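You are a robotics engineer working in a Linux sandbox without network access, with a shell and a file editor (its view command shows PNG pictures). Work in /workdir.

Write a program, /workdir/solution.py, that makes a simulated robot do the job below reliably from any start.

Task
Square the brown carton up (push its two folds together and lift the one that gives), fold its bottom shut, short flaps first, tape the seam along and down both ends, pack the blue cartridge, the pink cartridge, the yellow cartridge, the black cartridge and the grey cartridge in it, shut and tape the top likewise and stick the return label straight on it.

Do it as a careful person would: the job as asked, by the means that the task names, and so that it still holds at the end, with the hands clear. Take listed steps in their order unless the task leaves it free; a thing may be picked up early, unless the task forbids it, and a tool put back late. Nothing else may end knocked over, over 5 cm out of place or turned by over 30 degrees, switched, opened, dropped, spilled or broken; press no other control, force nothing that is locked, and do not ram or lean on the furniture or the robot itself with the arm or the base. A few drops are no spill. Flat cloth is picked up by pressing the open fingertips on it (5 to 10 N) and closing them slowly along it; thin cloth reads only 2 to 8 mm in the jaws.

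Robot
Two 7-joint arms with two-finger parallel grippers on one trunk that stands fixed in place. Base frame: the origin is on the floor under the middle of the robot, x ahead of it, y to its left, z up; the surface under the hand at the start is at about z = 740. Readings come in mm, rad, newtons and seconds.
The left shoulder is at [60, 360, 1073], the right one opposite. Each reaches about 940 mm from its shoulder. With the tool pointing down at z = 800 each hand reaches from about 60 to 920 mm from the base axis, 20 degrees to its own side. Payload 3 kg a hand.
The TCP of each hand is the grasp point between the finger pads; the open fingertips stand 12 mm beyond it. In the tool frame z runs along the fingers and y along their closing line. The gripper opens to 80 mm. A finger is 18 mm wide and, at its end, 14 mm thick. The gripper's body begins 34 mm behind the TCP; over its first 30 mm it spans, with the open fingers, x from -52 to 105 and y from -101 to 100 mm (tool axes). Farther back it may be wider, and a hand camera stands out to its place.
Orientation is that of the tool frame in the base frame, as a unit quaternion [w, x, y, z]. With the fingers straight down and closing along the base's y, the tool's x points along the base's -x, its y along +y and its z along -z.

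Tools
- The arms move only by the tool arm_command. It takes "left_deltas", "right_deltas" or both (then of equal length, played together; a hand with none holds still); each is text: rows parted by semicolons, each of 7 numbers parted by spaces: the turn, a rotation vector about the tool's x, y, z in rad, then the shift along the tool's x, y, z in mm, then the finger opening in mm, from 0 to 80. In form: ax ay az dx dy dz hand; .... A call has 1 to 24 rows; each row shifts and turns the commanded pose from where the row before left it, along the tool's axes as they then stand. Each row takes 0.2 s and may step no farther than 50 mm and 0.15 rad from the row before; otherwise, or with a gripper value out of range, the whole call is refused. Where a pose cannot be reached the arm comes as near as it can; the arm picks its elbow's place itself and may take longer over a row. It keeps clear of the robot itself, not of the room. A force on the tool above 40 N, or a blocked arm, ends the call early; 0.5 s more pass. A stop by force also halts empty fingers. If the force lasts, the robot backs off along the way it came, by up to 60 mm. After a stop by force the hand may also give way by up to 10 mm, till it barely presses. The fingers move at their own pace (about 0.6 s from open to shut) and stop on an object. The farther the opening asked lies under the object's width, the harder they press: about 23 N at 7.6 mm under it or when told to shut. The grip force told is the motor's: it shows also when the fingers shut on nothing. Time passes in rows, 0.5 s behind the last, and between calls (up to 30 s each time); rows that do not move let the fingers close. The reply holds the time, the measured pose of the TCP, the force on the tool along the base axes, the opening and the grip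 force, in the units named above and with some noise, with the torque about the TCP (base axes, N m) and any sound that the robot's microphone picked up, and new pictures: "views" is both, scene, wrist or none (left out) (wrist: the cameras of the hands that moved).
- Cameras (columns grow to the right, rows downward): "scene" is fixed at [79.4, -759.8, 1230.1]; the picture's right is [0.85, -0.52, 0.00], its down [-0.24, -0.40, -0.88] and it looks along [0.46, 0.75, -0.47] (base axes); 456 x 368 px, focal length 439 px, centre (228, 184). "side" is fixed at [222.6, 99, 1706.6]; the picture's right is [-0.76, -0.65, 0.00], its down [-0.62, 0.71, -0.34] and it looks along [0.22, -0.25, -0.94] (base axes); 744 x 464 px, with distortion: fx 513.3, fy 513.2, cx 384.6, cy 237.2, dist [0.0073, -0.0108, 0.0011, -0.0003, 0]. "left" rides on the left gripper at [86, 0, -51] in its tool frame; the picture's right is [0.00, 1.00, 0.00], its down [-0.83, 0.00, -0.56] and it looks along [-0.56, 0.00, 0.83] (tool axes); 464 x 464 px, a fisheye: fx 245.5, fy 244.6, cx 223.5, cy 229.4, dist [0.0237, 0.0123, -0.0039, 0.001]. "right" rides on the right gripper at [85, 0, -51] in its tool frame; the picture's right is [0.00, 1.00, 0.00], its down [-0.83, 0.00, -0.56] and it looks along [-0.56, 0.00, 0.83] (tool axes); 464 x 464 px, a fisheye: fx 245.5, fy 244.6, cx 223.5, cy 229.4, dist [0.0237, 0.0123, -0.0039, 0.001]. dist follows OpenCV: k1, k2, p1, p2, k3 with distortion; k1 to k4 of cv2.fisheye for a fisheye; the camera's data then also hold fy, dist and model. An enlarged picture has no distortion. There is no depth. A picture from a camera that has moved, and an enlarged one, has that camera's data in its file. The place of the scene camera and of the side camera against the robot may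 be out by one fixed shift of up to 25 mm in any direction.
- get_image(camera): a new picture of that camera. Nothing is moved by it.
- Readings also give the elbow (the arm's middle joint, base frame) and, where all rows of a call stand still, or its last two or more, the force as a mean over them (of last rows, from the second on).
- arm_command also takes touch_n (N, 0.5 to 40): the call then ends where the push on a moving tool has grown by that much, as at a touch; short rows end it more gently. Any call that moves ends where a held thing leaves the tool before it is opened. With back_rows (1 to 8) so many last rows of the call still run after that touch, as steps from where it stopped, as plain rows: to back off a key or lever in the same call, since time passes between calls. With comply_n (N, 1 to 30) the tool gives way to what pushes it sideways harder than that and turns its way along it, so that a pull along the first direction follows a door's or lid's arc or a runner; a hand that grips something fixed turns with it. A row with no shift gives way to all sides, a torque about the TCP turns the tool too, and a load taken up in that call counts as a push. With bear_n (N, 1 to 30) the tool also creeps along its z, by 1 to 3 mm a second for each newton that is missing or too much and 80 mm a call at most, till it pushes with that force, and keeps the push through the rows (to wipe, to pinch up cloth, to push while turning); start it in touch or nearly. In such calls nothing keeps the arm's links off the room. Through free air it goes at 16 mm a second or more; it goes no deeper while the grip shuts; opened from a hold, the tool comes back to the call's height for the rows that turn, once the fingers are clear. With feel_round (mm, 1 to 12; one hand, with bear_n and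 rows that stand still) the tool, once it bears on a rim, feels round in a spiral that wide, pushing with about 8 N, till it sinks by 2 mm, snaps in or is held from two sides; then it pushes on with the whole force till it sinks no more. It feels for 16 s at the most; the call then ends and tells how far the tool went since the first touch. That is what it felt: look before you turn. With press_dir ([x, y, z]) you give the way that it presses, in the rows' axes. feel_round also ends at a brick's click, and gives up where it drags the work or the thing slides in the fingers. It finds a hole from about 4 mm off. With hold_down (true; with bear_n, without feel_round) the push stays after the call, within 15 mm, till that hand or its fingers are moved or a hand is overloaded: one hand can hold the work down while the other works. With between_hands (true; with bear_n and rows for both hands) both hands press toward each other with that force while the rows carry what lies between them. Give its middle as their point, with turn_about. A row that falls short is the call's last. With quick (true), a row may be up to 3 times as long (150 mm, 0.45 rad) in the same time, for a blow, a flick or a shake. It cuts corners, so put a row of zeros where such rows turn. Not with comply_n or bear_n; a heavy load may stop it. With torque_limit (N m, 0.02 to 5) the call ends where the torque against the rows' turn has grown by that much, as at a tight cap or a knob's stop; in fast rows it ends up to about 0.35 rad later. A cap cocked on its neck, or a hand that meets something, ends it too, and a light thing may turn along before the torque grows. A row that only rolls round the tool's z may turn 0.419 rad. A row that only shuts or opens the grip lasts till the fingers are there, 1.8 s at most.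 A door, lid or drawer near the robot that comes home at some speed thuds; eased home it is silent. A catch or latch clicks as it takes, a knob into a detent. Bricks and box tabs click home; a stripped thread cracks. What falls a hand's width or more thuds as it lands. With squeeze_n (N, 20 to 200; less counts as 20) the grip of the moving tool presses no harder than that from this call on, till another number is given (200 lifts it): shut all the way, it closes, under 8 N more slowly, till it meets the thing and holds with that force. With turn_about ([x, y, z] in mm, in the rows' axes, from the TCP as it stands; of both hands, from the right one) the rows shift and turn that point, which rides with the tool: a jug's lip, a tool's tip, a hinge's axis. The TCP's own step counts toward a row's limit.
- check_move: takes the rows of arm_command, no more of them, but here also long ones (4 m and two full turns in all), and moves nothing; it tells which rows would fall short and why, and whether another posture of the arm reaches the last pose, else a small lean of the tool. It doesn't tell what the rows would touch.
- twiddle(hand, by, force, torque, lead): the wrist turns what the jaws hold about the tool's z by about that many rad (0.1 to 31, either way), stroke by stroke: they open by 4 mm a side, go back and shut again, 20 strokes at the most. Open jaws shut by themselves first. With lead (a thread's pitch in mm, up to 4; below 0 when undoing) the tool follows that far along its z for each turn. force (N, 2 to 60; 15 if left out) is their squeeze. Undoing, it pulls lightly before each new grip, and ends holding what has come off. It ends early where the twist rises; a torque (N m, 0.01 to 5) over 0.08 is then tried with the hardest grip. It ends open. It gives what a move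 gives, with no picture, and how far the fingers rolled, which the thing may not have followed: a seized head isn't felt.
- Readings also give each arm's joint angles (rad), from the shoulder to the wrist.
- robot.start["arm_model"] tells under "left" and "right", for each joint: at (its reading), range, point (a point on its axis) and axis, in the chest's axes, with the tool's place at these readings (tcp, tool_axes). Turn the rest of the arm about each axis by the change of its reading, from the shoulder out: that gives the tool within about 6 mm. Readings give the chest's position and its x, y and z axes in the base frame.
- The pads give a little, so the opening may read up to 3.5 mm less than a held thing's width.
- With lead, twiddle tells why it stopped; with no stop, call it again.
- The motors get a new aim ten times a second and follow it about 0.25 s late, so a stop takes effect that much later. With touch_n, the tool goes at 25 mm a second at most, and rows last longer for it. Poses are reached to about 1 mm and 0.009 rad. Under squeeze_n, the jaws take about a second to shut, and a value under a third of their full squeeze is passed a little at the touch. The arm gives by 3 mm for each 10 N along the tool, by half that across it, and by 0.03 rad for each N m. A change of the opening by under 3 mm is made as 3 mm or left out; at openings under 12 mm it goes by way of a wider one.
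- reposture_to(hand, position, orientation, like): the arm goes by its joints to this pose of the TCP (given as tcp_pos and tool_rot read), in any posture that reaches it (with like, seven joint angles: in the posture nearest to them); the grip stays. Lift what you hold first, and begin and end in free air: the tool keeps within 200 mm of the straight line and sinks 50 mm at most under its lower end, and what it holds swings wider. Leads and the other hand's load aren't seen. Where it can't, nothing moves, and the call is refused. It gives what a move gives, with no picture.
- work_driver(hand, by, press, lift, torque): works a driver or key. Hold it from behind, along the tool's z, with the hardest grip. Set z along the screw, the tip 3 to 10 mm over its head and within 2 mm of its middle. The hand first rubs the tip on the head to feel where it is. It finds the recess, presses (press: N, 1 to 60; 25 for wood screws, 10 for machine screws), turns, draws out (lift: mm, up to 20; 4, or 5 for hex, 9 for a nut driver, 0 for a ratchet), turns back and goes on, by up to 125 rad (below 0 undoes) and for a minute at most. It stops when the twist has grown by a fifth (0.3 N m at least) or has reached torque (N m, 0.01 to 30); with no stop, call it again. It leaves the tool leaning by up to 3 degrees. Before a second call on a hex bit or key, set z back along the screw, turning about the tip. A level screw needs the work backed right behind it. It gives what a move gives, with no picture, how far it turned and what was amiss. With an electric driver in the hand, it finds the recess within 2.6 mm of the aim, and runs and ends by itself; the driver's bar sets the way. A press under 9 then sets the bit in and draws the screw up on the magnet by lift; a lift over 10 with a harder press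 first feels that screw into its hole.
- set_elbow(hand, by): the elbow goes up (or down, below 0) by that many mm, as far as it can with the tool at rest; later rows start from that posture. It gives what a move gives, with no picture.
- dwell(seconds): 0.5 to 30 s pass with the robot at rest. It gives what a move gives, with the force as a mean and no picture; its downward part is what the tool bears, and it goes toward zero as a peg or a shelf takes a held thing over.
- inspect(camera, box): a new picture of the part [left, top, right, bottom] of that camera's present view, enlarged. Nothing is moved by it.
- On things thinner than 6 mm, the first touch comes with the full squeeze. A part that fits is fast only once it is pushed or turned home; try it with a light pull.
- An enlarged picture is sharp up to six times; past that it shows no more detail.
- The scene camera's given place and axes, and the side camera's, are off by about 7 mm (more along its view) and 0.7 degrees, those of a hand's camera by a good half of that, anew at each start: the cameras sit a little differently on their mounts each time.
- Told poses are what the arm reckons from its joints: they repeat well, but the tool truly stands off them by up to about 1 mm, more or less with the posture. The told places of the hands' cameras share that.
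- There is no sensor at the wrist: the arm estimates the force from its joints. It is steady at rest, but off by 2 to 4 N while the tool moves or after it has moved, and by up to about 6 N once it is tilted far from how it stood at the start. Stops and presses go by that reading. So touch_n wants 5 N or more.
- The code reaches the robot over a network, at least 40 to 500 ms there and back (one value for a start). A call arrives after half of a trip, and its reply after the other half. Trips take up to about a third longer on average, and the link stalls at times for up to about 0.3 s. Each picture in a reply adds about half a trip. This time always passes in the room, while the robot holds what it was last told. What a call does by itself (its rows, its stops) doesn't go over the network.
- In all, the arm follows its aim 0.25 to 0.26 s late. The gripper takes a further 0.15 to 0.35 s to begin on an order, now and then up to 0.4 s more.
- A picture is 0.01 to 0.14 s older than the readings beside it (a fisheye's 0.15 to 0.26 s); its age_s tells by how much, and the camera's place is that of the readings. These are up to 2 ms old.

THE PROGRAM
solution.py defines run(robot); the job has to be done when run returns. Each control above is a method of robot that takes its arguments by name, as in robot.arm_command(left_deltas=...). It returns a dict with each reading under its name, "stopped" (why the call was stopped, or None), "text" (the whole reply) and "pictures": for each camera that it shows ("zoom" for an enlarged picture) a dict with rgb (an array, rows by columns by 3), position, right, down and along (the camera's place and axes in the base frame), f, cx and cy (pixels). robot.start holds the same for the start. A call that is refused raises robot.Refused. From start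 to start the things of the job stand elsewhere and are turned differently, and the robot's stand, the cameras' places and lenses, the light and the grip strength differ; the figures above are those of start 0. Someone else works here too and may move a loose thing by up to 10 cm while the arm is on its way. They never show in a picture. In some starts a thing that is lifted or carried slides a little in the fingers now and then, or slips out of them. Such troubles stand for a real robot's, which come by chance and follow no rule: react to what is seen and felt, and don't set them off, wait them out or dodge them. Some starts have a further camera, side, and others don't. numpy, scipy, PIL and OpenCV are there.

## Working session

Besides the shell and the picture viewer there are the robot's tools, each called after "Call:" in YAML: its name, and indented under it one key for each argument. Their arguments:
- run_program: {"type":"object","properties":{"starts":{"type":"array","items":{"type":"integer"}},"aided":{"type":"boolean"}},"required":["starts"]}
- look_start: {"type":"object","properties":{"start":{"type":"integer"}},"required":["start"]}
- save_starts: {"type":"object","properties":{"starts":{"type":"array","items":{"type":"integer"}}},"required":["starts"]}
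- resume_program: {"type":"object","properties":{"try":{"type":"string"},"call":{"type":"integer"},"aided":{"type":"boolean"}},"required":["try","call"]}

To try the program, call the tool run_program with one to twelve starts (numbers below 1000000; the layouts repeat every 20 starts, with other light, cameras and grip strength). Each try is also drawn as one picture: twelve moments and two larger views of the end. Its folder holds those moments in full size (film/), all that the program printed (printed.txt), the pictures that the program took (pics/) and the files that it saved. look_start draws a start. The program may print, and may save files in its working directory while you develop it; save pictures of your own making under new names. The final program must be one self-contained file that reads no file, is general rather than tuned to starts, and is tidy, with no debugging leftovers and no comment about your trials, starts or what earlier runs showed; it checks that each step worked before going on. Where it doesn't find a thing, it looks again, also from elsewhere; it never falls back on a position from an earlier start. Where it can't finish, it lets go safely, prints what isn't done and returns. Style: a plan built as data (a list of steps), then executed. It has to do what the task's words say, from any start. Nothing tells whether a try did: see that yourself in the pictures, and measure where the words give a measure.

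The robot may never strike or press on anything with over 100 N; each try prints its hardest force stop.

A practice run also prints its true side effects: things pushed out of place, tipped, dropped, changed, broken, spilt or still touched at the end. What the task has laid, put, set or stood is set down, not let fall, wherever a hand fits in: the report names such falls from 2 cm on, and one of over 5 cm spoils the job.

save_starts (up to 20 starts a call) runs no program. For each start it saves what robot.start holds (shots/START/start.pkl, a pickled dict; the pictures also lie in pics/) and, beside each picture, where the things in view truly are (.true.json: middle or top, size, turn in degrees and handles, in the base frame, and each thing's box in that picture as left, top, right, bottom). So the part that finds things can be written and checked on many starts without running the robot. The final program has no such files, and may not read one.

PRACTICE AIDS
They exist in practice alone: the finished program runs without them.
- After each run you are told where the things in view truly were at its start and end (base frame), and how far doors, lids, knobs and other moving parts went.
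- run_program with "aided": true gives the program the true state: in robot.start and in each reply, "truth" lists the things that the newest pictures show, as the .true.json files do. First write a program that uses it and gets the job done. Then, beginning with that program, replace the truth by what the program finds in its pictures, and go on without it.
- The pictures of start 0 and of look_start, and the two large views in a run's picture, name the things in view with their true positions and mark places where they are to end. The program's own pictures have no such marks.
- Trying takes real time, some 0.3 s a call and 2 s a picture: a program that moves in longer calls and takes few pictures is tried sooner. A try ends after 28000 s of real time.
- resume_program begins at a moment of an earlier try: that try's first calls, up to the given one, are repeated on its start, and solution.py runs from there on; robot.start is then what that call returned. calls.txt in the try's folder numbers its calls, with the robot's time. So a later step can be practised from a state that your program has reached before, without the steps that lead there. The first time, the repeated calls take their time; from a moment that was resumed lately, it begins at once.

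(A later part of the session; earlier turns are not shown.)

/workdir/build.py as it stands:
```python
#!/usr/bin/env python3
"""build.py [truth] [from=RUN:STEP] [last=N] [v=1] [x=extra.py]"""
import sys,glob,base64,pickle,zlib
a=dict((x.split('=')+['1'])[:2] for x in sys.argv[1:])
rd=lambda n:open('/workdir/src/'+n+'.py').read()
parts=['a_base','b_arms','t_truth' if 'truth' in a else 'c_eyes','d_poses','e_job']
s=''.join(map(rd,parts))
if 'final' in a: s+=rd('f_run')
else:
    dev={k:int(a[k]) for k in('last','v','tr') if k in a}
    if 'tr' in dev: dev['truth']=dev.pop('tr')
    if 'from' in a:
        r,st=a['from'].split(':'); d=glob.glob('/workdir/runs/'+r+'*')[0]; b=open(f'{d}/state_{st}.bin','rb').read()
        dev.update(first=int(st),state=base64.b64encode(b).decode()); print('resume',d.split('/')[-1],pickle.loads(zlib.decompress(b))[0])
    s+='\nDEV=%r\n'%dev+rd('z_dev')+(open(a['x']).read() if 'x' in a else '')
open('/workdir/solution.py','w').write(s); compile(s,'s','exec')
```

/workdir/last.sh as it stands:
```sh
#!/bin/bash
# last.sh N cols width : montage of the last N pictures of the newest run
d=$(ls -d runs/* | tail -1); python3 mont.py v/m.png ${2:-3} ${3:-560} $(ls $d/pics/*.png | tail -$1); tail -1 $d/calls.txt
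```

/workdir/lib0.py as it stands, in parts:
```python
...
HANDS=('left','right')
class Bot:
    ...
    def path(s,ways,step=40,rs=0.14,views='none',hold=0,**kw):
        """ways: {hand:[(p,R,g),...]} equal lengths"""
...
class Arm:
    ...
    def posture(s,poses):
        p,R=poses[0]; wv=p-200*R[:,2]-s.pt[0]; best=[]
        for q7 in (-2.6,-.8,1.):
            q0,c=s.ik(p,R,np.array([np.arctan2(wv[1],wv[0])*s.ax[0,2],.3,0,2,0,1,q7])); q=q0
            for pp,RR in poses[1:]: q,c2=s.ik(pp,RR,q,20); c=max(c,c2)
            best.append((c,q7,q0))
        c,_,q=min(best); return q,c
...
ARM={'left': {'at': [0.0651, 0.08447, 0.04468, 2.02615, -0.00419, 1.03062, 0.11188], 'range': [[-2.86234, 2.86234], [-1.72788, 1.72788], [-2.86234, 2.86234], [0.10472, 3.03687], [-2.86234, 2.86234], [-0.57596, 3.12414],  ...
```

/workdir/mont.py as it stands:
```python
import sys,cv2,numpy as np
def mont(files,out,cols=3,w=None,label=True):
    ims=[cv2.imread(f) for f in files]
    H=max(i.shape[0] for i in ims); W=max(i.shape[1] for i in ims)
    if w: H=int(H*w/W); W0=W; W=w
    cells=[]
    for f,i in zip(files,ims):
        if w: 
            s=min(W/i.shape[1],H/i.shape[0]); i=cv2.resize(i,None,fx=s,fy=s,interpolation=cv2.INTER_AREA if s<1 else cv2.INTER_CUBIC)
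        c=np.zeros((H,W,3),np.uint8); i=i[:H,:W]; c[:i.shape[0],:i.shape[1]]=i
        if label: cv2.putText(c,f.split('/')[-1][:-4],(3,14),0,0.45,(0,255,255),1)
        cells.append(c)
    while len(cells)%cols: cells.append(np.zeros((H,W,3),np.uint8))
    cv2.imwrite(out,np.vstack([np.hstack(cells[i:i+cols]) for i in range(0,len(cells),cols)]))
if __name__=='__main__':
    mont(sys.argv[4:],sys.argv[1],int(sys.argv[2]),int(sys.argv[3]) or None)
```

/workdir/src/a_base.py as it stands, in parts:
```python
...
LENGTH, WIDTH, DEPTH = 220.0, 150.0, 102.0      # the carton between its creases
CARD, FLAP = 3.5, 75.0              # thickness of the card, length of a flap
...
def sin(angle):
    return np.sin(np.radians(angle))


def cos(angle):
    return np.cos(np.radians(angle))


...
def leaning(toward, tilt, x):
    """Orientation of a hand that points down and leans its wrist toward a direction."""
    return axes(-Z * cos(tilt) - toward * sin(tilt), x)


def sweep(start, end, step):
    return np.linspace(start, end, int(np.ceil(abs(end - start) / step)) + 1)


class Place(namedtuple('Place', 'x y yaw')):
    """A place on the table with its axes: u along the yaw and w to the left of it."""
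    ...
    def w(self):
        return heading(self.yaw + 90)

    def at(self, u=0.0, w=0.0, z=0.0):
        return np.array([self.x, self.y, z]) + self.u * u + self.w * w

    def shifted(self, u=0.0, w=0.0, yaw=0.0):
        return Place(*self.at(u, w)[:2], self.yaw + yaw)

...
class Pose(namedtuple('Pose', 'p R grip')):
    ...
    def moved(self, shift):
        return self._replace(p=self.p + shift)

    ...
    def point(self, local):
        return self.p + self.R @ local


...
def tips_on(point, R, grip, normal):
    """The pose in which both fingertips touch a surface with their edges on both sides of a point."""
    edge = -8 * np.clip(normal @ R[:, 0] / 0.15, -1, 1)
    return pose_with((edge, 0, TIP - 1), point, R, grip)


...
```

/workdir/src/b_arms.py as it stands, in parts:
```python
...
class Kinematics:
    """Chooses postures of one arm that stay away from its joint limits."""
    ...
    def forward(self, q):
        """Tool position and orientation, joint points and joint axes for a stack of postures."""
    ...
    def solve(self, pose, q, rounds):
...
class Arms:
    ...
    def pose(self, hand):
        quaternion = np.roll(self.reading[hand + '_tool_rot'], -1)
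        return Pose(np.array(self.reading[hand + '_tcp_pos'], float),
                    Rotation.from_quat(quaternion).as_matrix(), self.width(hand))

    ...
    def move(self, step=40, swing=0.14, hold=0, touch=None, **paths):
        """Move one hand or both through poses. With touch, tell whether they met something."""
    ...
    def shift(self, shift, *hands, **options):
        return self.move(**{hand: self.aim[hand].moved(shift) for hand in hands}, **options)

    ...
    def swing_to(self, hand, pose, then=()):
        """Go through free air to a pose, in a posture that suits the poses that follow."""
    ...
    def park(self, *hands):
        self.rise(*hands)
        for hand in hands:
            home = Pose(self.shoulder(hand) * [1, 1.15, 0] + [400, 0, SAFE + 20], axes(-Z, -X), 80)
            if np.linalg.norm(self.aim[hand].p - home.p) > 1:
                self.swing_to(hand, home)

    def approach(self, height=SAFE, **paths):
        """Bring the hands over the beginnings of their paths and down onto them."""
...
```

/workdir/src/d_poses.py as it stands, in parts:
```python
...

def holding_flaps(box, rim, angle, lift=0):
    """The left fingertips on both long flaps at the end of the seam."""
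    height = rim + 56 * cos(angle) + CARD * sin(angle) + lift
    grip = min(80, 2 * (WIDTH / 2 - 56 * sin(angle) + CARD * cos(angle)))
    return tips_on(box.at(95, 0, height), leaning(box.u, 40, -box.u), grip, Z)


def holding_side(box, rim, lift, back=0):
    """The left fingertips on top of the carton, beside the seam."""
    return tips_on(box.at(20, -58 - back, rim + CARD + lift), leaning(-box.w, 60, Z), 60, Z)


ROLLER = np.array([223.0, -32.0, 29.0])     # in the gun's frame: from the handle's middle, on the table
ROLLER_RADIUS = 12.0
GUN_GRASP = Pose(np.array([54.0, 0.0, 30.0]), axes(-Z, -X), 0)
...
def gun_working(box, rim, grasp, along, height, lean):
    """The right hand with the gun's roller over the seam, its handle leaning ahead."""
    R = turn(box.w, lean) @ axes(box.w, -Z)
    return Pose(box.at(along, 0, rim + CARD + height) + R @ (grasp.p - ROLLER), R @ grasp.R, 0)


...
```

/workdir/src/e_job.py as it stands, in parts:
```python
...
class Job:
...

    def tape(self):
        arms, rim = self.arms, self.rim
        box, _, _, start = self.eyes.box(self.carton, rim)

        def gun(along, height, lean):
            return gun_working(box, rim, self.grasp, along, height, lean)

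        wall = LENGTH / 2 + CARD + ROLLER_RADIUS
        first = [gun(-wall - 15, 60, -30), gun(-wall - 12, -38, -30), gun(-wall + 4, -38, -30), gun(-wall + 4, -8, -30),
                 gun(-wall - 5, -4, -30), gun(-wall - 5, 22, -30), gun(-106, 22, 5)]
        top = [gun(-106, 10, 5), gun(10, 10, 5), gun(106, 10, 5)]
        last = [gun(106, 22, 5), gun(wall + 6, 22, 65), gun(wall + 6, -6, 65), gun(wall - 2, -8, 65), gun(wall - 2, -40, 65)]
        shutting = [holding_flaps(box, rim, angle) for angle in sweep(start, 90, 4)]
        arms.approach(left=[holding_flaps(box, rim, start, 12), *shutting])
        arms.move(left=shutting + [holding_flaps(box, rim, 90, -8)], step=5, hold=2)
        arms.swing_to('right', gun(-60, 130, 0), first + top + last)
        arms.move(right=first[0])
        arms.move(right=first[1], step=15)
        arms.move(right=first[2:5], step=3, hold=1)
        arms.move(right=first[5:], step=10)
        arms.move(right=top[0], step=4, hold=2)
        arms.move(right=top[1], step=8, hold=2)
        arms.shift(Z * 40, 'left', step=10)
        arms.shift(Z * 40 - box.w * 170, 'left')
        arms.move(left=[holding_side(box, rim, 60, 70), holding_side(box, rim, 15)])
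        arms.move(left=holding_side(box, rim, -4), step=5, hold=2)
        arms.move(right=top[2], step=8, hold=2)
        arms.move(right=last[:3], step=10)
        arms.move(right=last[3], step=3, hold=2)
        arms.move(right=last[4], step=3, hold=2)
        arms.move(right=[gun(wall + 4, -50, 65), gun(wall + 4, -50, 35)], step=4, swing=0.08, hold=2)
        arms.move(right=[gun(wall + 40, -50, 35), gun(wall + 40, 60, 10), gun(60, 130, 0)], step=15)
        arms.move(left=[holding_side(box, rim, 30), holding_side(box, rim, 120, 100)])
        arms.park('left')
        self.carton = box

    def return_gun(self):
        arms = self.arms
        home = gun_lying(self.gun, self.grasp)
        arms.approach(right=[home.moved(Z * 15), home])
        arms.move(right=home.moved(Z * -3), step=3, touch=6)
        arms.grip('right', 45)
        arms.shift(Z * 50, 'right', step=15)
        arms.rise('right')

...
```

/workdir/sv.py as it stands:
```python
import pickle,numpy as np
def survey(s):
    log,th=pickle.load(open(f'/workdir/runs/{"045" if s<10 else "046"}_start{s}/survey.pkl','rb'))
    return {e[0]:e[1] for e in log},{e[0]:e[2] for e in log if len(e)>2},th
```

```bash
cd /workdir && cat > x1.py <<'E'
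def extra(job, robot):
    arms=job.arms
    r=robot.dwell(seconds=.5); print(r['left_joint angles'],r['right_joint angles'],r['left_elbow'],r['right_elbow'])
    p,R,_=arms.pose('right'); d=R.T@np.array([21,21,-19.])
    print(robot.check_move(right_deltas='0 0 0 %f %f %f 0'%tuple(d))['text'][:600])
    robot.get_image(camera='side')
E
./build.py truth v=1 from=054:9 last=8 x=x1.py
```

```text
resume 054_start0 110
```

Call:
resume_program:
  try: "055_start0"
  call: 117

```text
start 0: the program ran to its end; ended at 228 s after 3 calls; force stops 0; side effects: return carton back bottom is still touched; return carton front bottom is still touched; return gun is still touched; picture: runs/056_start0/film.png
truly, at the start (base frame, mm): brown carton middle [444.0, -182.0, 742.0], turned -102.0 degrees; blue cartridge middle [345.0, 84.0, 764.0], turned -92.0 degrees; brown carton inside top [400.0, -173.0, 818.0], turned -102.0 degrees; pink cartridge middle [400.0, 80.0, 764.0], turned -97.0 degrees; yellow cartridge middle [456.0, 77.0, 764.0], turned -93.0 degrees; black cartridge middle [512.0, 73.0, 764.0], turned -91.0 degrees; grey cartridge middle [568.0, 69.0, 764.0], turned -96.0 degrees; return label middle [496.0, 255.0, 815.0], turned -115.0 degrees; label feeder middle [526.0, 241.0, 777.0], turned -115.0 degrees; brown carton left top flap middle [534.0, -165.0, 748.0], turned to 0.0 degrees (shut 90.0, open 0.0); brown carton front top flap middle [531.0, -200.0, 742.0], turned to 0.0 degrees (shut 90.0, open 0.0); brown carton left wall middle [451.0, -148.0, 748.0], turned to 2.0 degrees (shut 90.0, open 0.0); brown carton back top flap middle [501.0, -347.0, 751.0], turned to 0.0 degrees (shut 90.0, open 0.0); brown carton back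 wall middle [414.0, -329.0, 751.0], turned to 178.0 degrees (shut 90.0, open 0.0); brown carton right top flap middle [490.0, -381.0, 744.0], turned to -0.0 degrees (shut 90.0, open 0.0); brown carton left bottom flap middle [368.0, -131.0, 748.0], turned to 0.0 degrees (shut 90.0, open 0.0)
truly, at the end (base frame, mm): brown carton middle [420.0, -158.0, 867.0], turned -135.0 degrees; blue cartridge middle [345.0, 84.0, 764.0], turned -92.0 degrees; brown carton inside top [474.0, -212.0, 911.0], turned -135.0 degrees; pink cartridge middle [400.0, 80.0, 764.0], turned -97.0 degrees; yellow cartridge middle [456.0, 77.0, 764.0], turned -93.0 degrees; black cartridge middle [512.0, 73.0, 764.0], turned -91.0 degrees; grey cartridge middle [568.0, 69.0, 764.0], turned -96.0 degrees; return label middle [496.0, 255.0, 815.0], turned -115.0 degrees; brown carton right bottom flap middle [421.0, -268.0, 913.0], turned to 90.1 degrees (shut 90.0, open 0.0); green tape gun middle [630.0, -54.0, 1097.0], turned -136.0 degrees; brown carton right wall middle [392.0, -293.0, 866.0], turned to 87.4 degrees (shut 90.0, open 0.0); brown carton back bottom flap middle [497.0, -244.0, 917.0], turned to 90.3 degrees (shut 90.0, open 0.0); brown carton front bottom flap middle [447.0, -185.0, 917.0], turned to 90.3 degrees (shut 90.0, open 0.0); brown carton back wall middle [524.0, -271.0, 867.0], turned to 92.6 degrees (shut 90.0, open 0.0); brown carton right top flap middle [392.0, -293.0, 781.0], turned to 0.0 degrees (shut 90.0, open 0.0); brown carton left bottom flap middle [523.0, -162.0, 913.0], turned to 90.2 degrees (shut 90.0, open 0.0)
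truly, parts that move: brown carton left top flap turns from 90 (shut) to 0 (open) degrees: 0 at the start, 0 to 0 on the way, 0 at the end; brown carton front top flap turns from 90 (shut) to 0 (open) degrees: 0 at the start, 0 to 0 on the way, 0 at the end; brown carton left wall turns from 90 (shut) to 0 (open) degrees: 2 at the start, 2 to 2 on the way, 2 at the end; brown carton back top flap turns from 90 (shut) to 0 (open) degrees: 0 at the start, 0 to 0 on the way, 0 at the end; brown carton back wall turns from 90 (shut) to 0 (open) degrees: 178 at the start, 92.6 to 178 on the way, 92.6 at the end; brown carton right top flap turns from 90 (shut) to 0 (open) degrees: -0 at the start, -0 to -0 on the way, 0 at the end; brown carton left bottom flap turns from 90 (shut) to 0 (open) degrees: 0 at the start, 0 to 90.2 on the way, 90.2 at the end; brown carton back bottom flap turns from 90 (shut) to 0 (open) degrees: 42.1 at the start, 42.1 to 90.3 on the way, 90.3 at the end
[1.253, 0.972, -0.017, 0.963, -0.602, 1.557, -0.995] [0.204, 0.778, -0.086, 1.182, 1.344, 2.178, 1.515] [158.0, 68.0, 1182.8] [335.8, -310.1, 1240.0]
right hand would fall short: row 1 (row 1: the arm would meet the other arm; short by 31.0 mm and 0.0 rad; no clear posture reaches the last pose from here; it does with the tool turned by [0.175, 0.175, -0.105] rad about the base axes)
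```

```bash
cd /workdir && d=$(ls -d runs/* | tail -1); python3 mont.py v/m.png 2 560 $(ls $d/pics/*side.png | tail -1) $(ls runs/055_start0/pics/*scene.png | tail -1)
```

```text
(no output)
```

View /workdir/v/m.png

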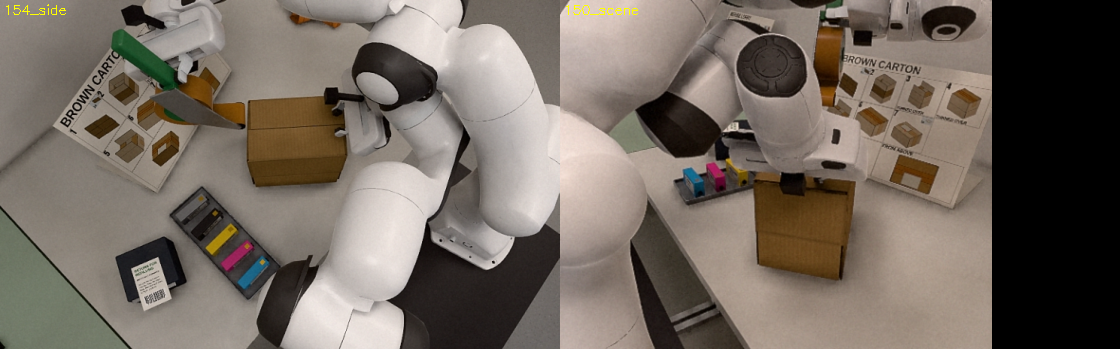

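```bash
cd /workdir && cat > off.py <<'E'
import sys,pickle,numpy as np
src=''.join(open('/workdir/src/%s.py'%n).read() for n in('a_base','b_arms','d_poses'))
exec(src)
from lib0 import ARM
np.set_printoptions(precision=2,suppress=True,linewidth=200)
K={h:Kinematics(ARM[h],np.array([0,0,1073.])) for h in HANDS}
def spheres(h,q):
    p,R,pts,ax=K[h].forward(np.array([q],float)); p,R,pts,ax=p[0],R[0],pts[0],ax[0]
    fore=pts[4]-ax[4]*np.sign(ax[4]@(pts[4]-pts[3]))*384
    chain=[(pts[0]-Z*300,75),(pts[0],75),(pts[2],68),(pts[3],72),(fore,68),((fore+pts[4])/2,62),(pts[4],62),(pts[6],52),(p-100*R[:,2],45)]
    out=[]
    for (a,r),(b,r2) in zip(chain,chain[1:]):
        for t in np.linspace(0,1,max(2,int(np.linalg.norm(b-a)/40))): out.append([*(a+(b-a)*t),r+(r2-r)*t])
    for y in(-75,-37,0,37,75): out.append([*(p+R@[0,y,-65]),28])
    out.append([*(p+R@[85,0,-62]),20])
    return np.array(out)
def gap(ql,qr):
    a,b=spheres('left',ql),spheres('right',qr)
    d=np.linalg.norm(a[:,None,:3]-b[None,:,:3],axis=2)-a[:,None,3]-b[None,:,3]
    return d.min()
def own(h,q):
    a=spheres(h,q); c=a[:9]; w=a[-12:]
    return (np.linalg.norm(c[:,None,:3]-w[None,:,:3],axis=2)-c[:,None,3]-w[None,:,3]).min()
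def track(h,path):
    q,c=K[h].posture(path); qs=[]; q=q[None]
    for p in path: q,_=K[h].solve(p,q,16); qs.append(q[0])
    return qs,c
def pair(paths):
    t={h:track(h,paths[h]) for h in paths}; n=max(len(t[h][0]) for h in t)
    g=min(gap(t['left'][0][min(i,len(t['left'][0])-1)],t['right'][0][min(i,len(t['right'][0])-1)]) for i in range(n)) if len(t)>1 else 999
    return [round(float(t[h][1]),1) for h in t],int(g),int(min(own(h,q) for h in t for q in t[h][0]))
if __name__=='__main__':
    print(gap([1.253, 0.972, -0.017, 0.963, -0.602, 1.557, -0.995],[0.204, 0.778, -0.086, 1.182, 1.344, 2.178, 1.515]))
    from sv import survey
    for s in range(20):
        th=survey(s)[2]; g=th.get('green tape gun'); t=th.get('cartridge tray'); lf=th.get('carton leaflet')
        cs=[th[c+' cartridge'] for c in('blue','pink','yellow','black','grey')]
        yl=min(c['centre'][1] for c in cs)-58
        if g:
            P=Place(*g['centre'][:2],g['yaw']).shifted(-84.7,-17); yr=max(P.at(120,25)[1]+52,P.at(-61,10)[1],P.at(223,-32)[1]+12)
        else: yr=np.nan
        print(s,'tray',int(yl),'gun',round(yr),'mid',round((yl+yr)/2),'gap',round(yl-yr)) if g else print(s,'tray',yl)
E
python3 off.py | paste - - ; python3 - <<'E'
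import sys; sys.path.insert(0,'/workdir')
from sv import *; import cv2
ims=[]
for s in (3,5,8,16):
    p=survey(s)[0]; ims.append(np.hstack([p['v2']['right']['rgb'],p['v2']['left']['rgb']])[:400] if 0 else np.vstack([p['v2']['right']['rgb'][:390],p['v2']['left']['rgb'][:390]]))
cv2.imwrite('/workdir/v/m.png',cv2.resize(np.hstack(ims)[...,::-1],None,fx=.8,fy=.8,interpolation=cv2.INTER_AREA))
E
```

```text
-5.060519617148515	0 tray 11 gun -464 mid -227 gap 475
1 tray -87 gun -601 mid -344 gap 514	2 tray -44 gun -505 mid -274 gap 461
3 tray -18.0	4 tray 9 gun -511 mid -251 gap 520
5 tray -127 gun -635 mid -381 gap 508	6 tray -53 gun -511 mid -282 gap 458
7 tray -55 gun -499 mid -277 gap 444	8 tray -66 gun -556 mid -311 gap 490
9 tray -28 gun -501 mid -264 gap 473	10 tray -46 gun -527 mid -286 gap 481
11 tray -83 gun -566 mid -324 gap 483	12 tray -53 gun -552 mid -302 gap 499
13 tray 67 gun -435 mid -184 gap 502	14 tray -24 gun -498 mid -261 gap 474
15 tray -75 gun -581 mid -328 gap 506	16 tray -36.0
17 tray -28 gun -502 mid -265 gap 474	18 tray -16 gun -459 mid -238 gap 443
19 tray 10 gun -468 mid -229 gap 478	
```

View /workdir/v/m.png

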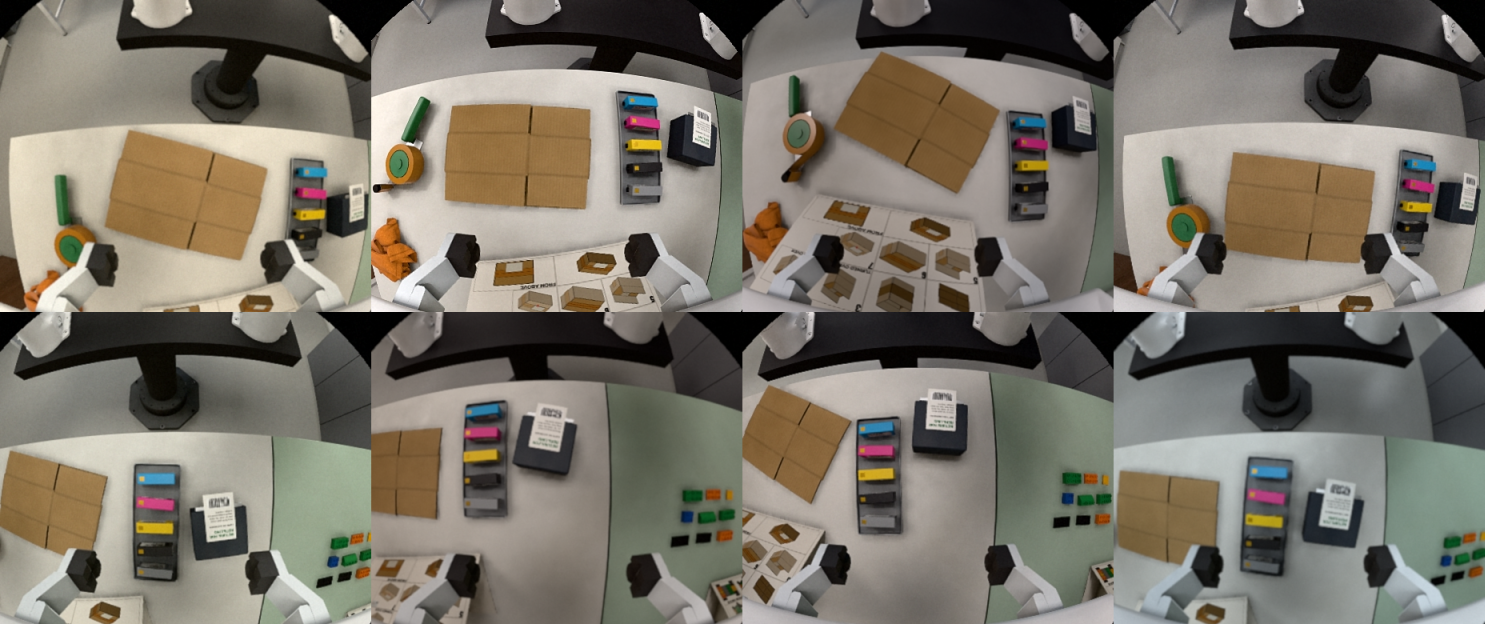

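```bash
cd /workdir && cat > o1.py <<'E'
from off import *
def hold(box,rim,lean,cam,s=95): return tips_on(box.at(s,0,rim+3.5), leaning(box.u,lean,cam*box.u),38,Z)
wall=125.5
def ev(x,y,yaw,rim):
    box=Place(x,y,yaw); g=lambda a,h,l: gun_working(box,rim,GUN_GRASP,a,h,l)
    p1=[g(-140,60,-30),g(-122,-38,-30),g(-130,22,-30),g(-106,10,5),g(0,10,5)]; p2=[g(106,10,5),g(131,22,35),g(131,22,65),g(124,-40,65),g(130,-50,35),g(165,-50,35)]
    qs,c=track('right',p1+p2)
    sh=K['right'].points[0]
    butt=min(np.linalg.norm((p.point([115,0,0])-sh)[:2]) for p in p2)
    if c>3 or butt<135: return None
    out=[]
    for lean,cam in((40,-1),(15,-1),(0,1),(-10,1)):
        ql,cl=track('left',[hold(box,rim,lean,cam)]); out.append((int(min(gap(ql[0],q) for q in qs[:5])) if cl<3 else -99))
    ql,cl=track('left',[holding_side(box,rim,0)])
    return yaw,round(c,1),out,int(min(gap(ql[0],q) for q in qs[4:])) if cl<3 else -99
for x,y in((430,-130),(430,-200),(430,-260),(480,-130),(480,-260),(530,-180),(580,-170)):
    for rim in(917,845.5):
        print(x,y,int(rim),*[r for r in(ev(x,y,yaw,rim) for yaw in range(-200,-119,10)) if r])
E
time python3 o1.py | sed 's/np.float64//g; s/, / /g'
```

```text
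430 -130 917 (-130 (0.1) [-29 -21 -5 10] 105) (-120 (0.1) [-61 -67 -50 -31] 105)
430 -130 845 (-130 (0.0) [-3 -1 14 15] 105) (-120 (0.0) [-45 -50 -31 -18] 105)
430 -200 917 (-130 (0.0) [-36 -36 -21 -9] 105) (-120 (0.0) [-45 -70 -52 -41] 105)
430 -200 845 (-130 (0.0) [-9 -4 11 15] 105) (-120 (0.0) [-12 -35 -17 -10] 105)
430 -260 917 (-140 (0.0) [-41 -8 1 9] 105) (-130 (0.0) [-99 -40 -27 -19] 105) (-120 (0.0) [-99 -54 -44 -36] 105)
430 -260 845 (-140 (0.0) [-5 24 19 15] 105) (-130 (0.0) [-99 -4 8 12] 105) (-120 (0.0) [-99 -20 -8 -3] 105)
480 -130 917 (-130 (1.8) [-84 -56 -40 -23] 105)
480 -130 845 (-130 (1.6) [-69 -47 -34 -18] 105)
480 -260 917 (-140 (0.1) [-42 -55 -42 -27] 105) (-130 (0.1) [-99 -98 -81 -64] 105) (-120 (0.1) [-99 -99 -108 -90] 105)
480 -260 845 (-140 (0.0) [-7 -31 -21 -10] 105) (-130 (0.0) [-99 -71 -58 -46] 105) (-120 (0.0) [-99 -99 -82 -70] 105)
530 -180 917 (-170 (1.4) [41 29 19 15] 105) (-150 (2.1) [-28 -6 10 15] 105)
530 -180 845 (-170 (0.9) [41 29 19 15] 105) (-150 (1.9) [-21 0 14 15] 105)
580 -170 917 (-170 (1.3) [41 29 19 15] 105)
580 -170 845 (-180 (0.9) [41 29 19 15] 105) (-170 (1.2) [41 29 19 15] 105)
real	0m13.172s
user	0m13.220s
sys	0m0.059s
```

```bash
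cd /workdir && python3 - <<'E'
import re
p='src/e_job.py'; s=open(p).read()
i=s.index("    def tape(self):"); j=s.index("    def return_gun")
s=s[:i]+'''    def tape(self):
        arms, rim = self.arms, self.rim
        box, _, _, start = self.eyes.box(self.carton, rim)

        def gun(along, height, lean, aside=0):
            return gun_working(box.shifted(w=aside), rim, self.grasp, along, height, lean)

        wall = LENGTH / 2 + CARD + ROLLER_RADIUS
        first = [gun(-wall - 15, 80, -30), gun(-wall - 12, -38, -30), gun(-wall + 4, -38, -30), gun(-wall + 4, -8, -30),
                 gun(-wall - 5, -4, -30)]
        over = [gun(-wall - 5, 80, -20), gun(-104, 80, 5, WIDTH / 2 - FLAP * sin(start))]
        shutting = [gun(-104, 10 + FLAP * cos(angle), 5, WIDTH / 2 - FLAP * sin(angle)) for angle in sweep(start, 90, 8)]
        last = [gun(106, 22, 5), gun(wall + 6, 22, 65), gun(wall + 6, -6, 65), gun(wall - 2, -8, 65), gun(wall - 2, -40, 65)]
        holding = [holding_down(box, rim, angle) for angle in sweep(start, 90, 8)]
        arms.approach(left=[holding[0].moved(Z * 15), *holding])
        arms.move(left=holding + [holding[-1].moved(Z * -5)], step=4, hold=2)
        arms.swing_to('right', gun(-60, 130, 0), first + over + last)
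        arms.move(right=first[:2], step=20)
        arms.move(right=first[2:], step=3, hold=1)
        arms.move(right=over, step=12)
        arms.move(right=shutting, step=5, hold=2)
        arms.move(right=gun(106, 10, 5), step=8, hold=2)
        arms.move(right=last[:3], step=10)
        arms.move(right=last[3], step=3, hold=2)
        arms.move(right=last[4], step=3, hold=2)
        arms.move(right=[gun(wall + 4, -50, 65), gun(wall + 4, -50, 35)], step=4, swing=0.08, hold=2)
        arms.move(right=[gun(wall + 40, -50, 35), gun(wall + 40, 60, 10), gun(60, 130, 0)], step=15)
        arms.shift(Z * 30, 'left', step=10)
        arms.park('left')
        self.carton = box

'''+s[j:]
open(p,'w').write(s)
p='src/d_poses.py'; s=open(p).read()
i=s.index("def holding_flaps"); j=s.index("ROLLER = ")
s=s[:i]+'''def holding_down(box, rim, angle):
    """The left fingertips on the nearer long flap, clear of the seam."""
    spot = box.at(0, 22 * sin(angle) - CARD * cos(angle) - WIDTH / 2, rim + 22 * cos(angle) + CARD * sin(angle))
    return tips_on(spot, leaning(-box.w, 55, Z), 70, Z)


'''+s[j:]
open(p,'w').write(s)
E
cat > x1.py <<'E'
def extra(job, robot):
    arms=job.arms; box=job.carton
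    arms.park('right')
    robot.inspect(camera='side',box=[300,110,500,270]); robot.inspect(camera='scene',box=[120,110,340,310])
E
./build.py truth v=1 from=054:9 last=10 x=x1.py
```

```text
resume 054_start0 110
```

Call:
resume_program:
  try: "054_start0"
  call: 110
  aided: true

```text
start 0: the program ran to its end; ended at 297 s after 35 calls; force stops 0; side effects: none; picture: runs/057_start0/film.png
truly, at the start (base frame, mm): brown carton middle [444.0, -182.0, 742.0], turned -102.0 degrees; blue cartridge middle [345.0, 84.0, 764.0], turned -92.0 degrees; brown carton inside top [400.0, -173.0, 818.0], turned -102.0 degrees; pink cartridge middle [400.0, 80.0, 764.0], turned -97.0 degrees; yellow cartridge middle [456.0, 77.0, 764.0], turned -93.0 degrees; black cartridge middle [512.0, 73.0, 764.0], turned -91.0 degrees; grey cartridge middle [568.0, 69.0, 764.0], turned -96.0 degrees; return label middle [496.0, 255.0, 815.0], turned -115.0 degrees; label feeder middle [526.0, 241.0, 777.0], turned -115.0 degrees; brown carton left top flap middle [534.0, -165.0, 748.0], turned to 0.0 degrees (shut 90.0, open 0.0); brown carton front top flap middle [531.0, -200.0, 742.0], turned to 0.0 degrees (shut 90.0, open 0.0); brown carton left wall middle [451.0, -148.0, 748.0], turned to 2.0 degrees (shut 90.0, open 0.0); brown carton back top flap middle [501.0, -347.0, 751.0], turned to 0.0 degrees (shut 90.0, open 0.0); brown carton back wall middle [414.0, -329.0, 751.0], turned to 178.0 degrees (shut 90.0, open 0.0); brown carton right top flap middle [490.0, -381.0, 744.0], turned to -0.0 degrees (shut 90.0, open 0.0); brown carton left bottom flap middle [368.0, -131.0, 748.0], turned to 0.0 degrees (shut 90.0, open 0.0)
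truly, at the end (base frame, mm): brown carton middle [419.0, -158.0, 866.0], turned -135.0 degrees; blue cartridge middle [345.0, 84.0, 764.0], turned -92.0 degrees; brown carton inside top [474.0, -212.0, 911.0], turned -135.0 degrees; pink cartridge middle [400.0, 80.0, 764.0], turned -97.0 degrees; yellow cartridge middle [456.0, 77.0, 764.0], turned -93.0 degrees; black cartridge middle [512.0, 73.0, 764.0], turned -91.0 degrees; grey cartridge middle [568.0, 69.0, 764.0], turned -96.0 degrees; return label middle [496.0, 255.0, 815.0], turned -115.0 degrees; brown carton right bottom flap middle [420.0, -267.0, 913.0], turned to 90.0 degrees (shut 90.0, open 0.0); brown carton back bottom flap middle [496.0, -244.0, 917.0], turned to 90.1 degrees (shut 90.0, open 0.0); brown carton right wall middle [392.0, -293.0, 866.0], turned to 87.4 degrees (shut 90.0, open 0.0); brown carton back wall middle [523.0, -270.0, 866.0], turned to 92.6 degrees (shut 90.0, open 0.0); brown carton front bottom flap middle [446.0, -184.0, 917.0], turned to 90.3 degrees (shut 90.0, open 0.0); brown carton left bottom flap middle [522.0, -161.0, 913.0], turned to 90.2 degrees (shut 90.0, open 0.0); brown carton right top flap middle [392.0, -293.0, 782.0], turned to 0.0 degrees (shut 90.0, open 0.0); green tape gun middle [508.0, -519.0, 769.0], turned -10.0 degrees
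truly, parts that move: brown carton left top flap turns from 90 (shut) to 0 (open) degrees: 0 at the start, 0 to 0 on the way, 0 at the end; brown carton front top flap turns from 90 (shut) to 0 (open) degrees: 0 at the start, 0 to 0 on the way, 0 at the end; brown carton left wall turns from 90 (shut) to 0 (open) degrees: 2 at the start, 2 to 87.4 on the way, 87.4 at the end; brown carton back top flap turns from 90 (shut) to 0 (open) degrees: 0 at the start, 0 to 0.7 on the way, 0.7 at the end; brown carton back wall turns from 90 (shut) to 0 (open) degrees: 178 at the start, 92.6 to 178 on the way, 92.6 at the end; brown carton right top flap turns from 90 (shut) to 0 (open) degrees: -0 at the start, -0 to -0 on the way, 0 at the end; brown carton left bottom flap turns from 90 (shut) to 0 (open) degrees: 0 at the start, 0 to 90.2 on the way, 90.2 at the end; brown carton back bottom flap turns from 90 (shut) to 0 (open) degrees: 42.1 at the start, 42.1 to 90.3 on the way, 90.1 at the end
#9 tape the bottom @110
   115 l [ 430 -175  934] F[-2  2 12] g70.0 
   116 r [ 536 -150 1220] F[ 0  4 -7] g21.9 
   117 r [ 647  -38 1013] F[ 1  4 -6] g21.9 
   118 r [ 642  -44 1048] F[ 0  4 -6] g22.1 
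   119 r [ 574 -149 1172] F[ 1  5 -6] g22.1 
   120 r [ 556 -130 1104] F[1 4 5] g21.9 
   123 r [ 279 -407 1025] F[ 0  3 -6] g21.9 
   124 r [ 279 -407 1016] F[ 2  4 -6] g21.9 
   125 r [ 284 -402 1014] F[-3  2 -6] g22.1 
   126 r [ 284 -402  983] F[-2  0 -7] g22.1 
   127 r [ 325 -361 1024] F[ 1  3 -7] g22.1 
   128 r [ 330 -357 1030] F[ 1  3 -7] g22.1 
   129 r [ 451 -236 1221] F[ 1  3 -6] g22.1 
   T [419.0, -158.0, 866.0] -135.0 90 bbf=90 fbf=90 lbf=90 rbf=90
#10 put the tape gun back @134
   137 r [ 475 -530  770] F[ 1  0 -2] g22.1 stopped in row 6 (right hand): the force on the tool changed by as much as was asked; the 
   T [419.0, -158.0, 866.0] -135.0 90 bbf=90 fbf=90 rbf=90
```

```bash
cd /workdir && ./last.sh 2 2 520
```

```text
145 296.9 s inspect
```

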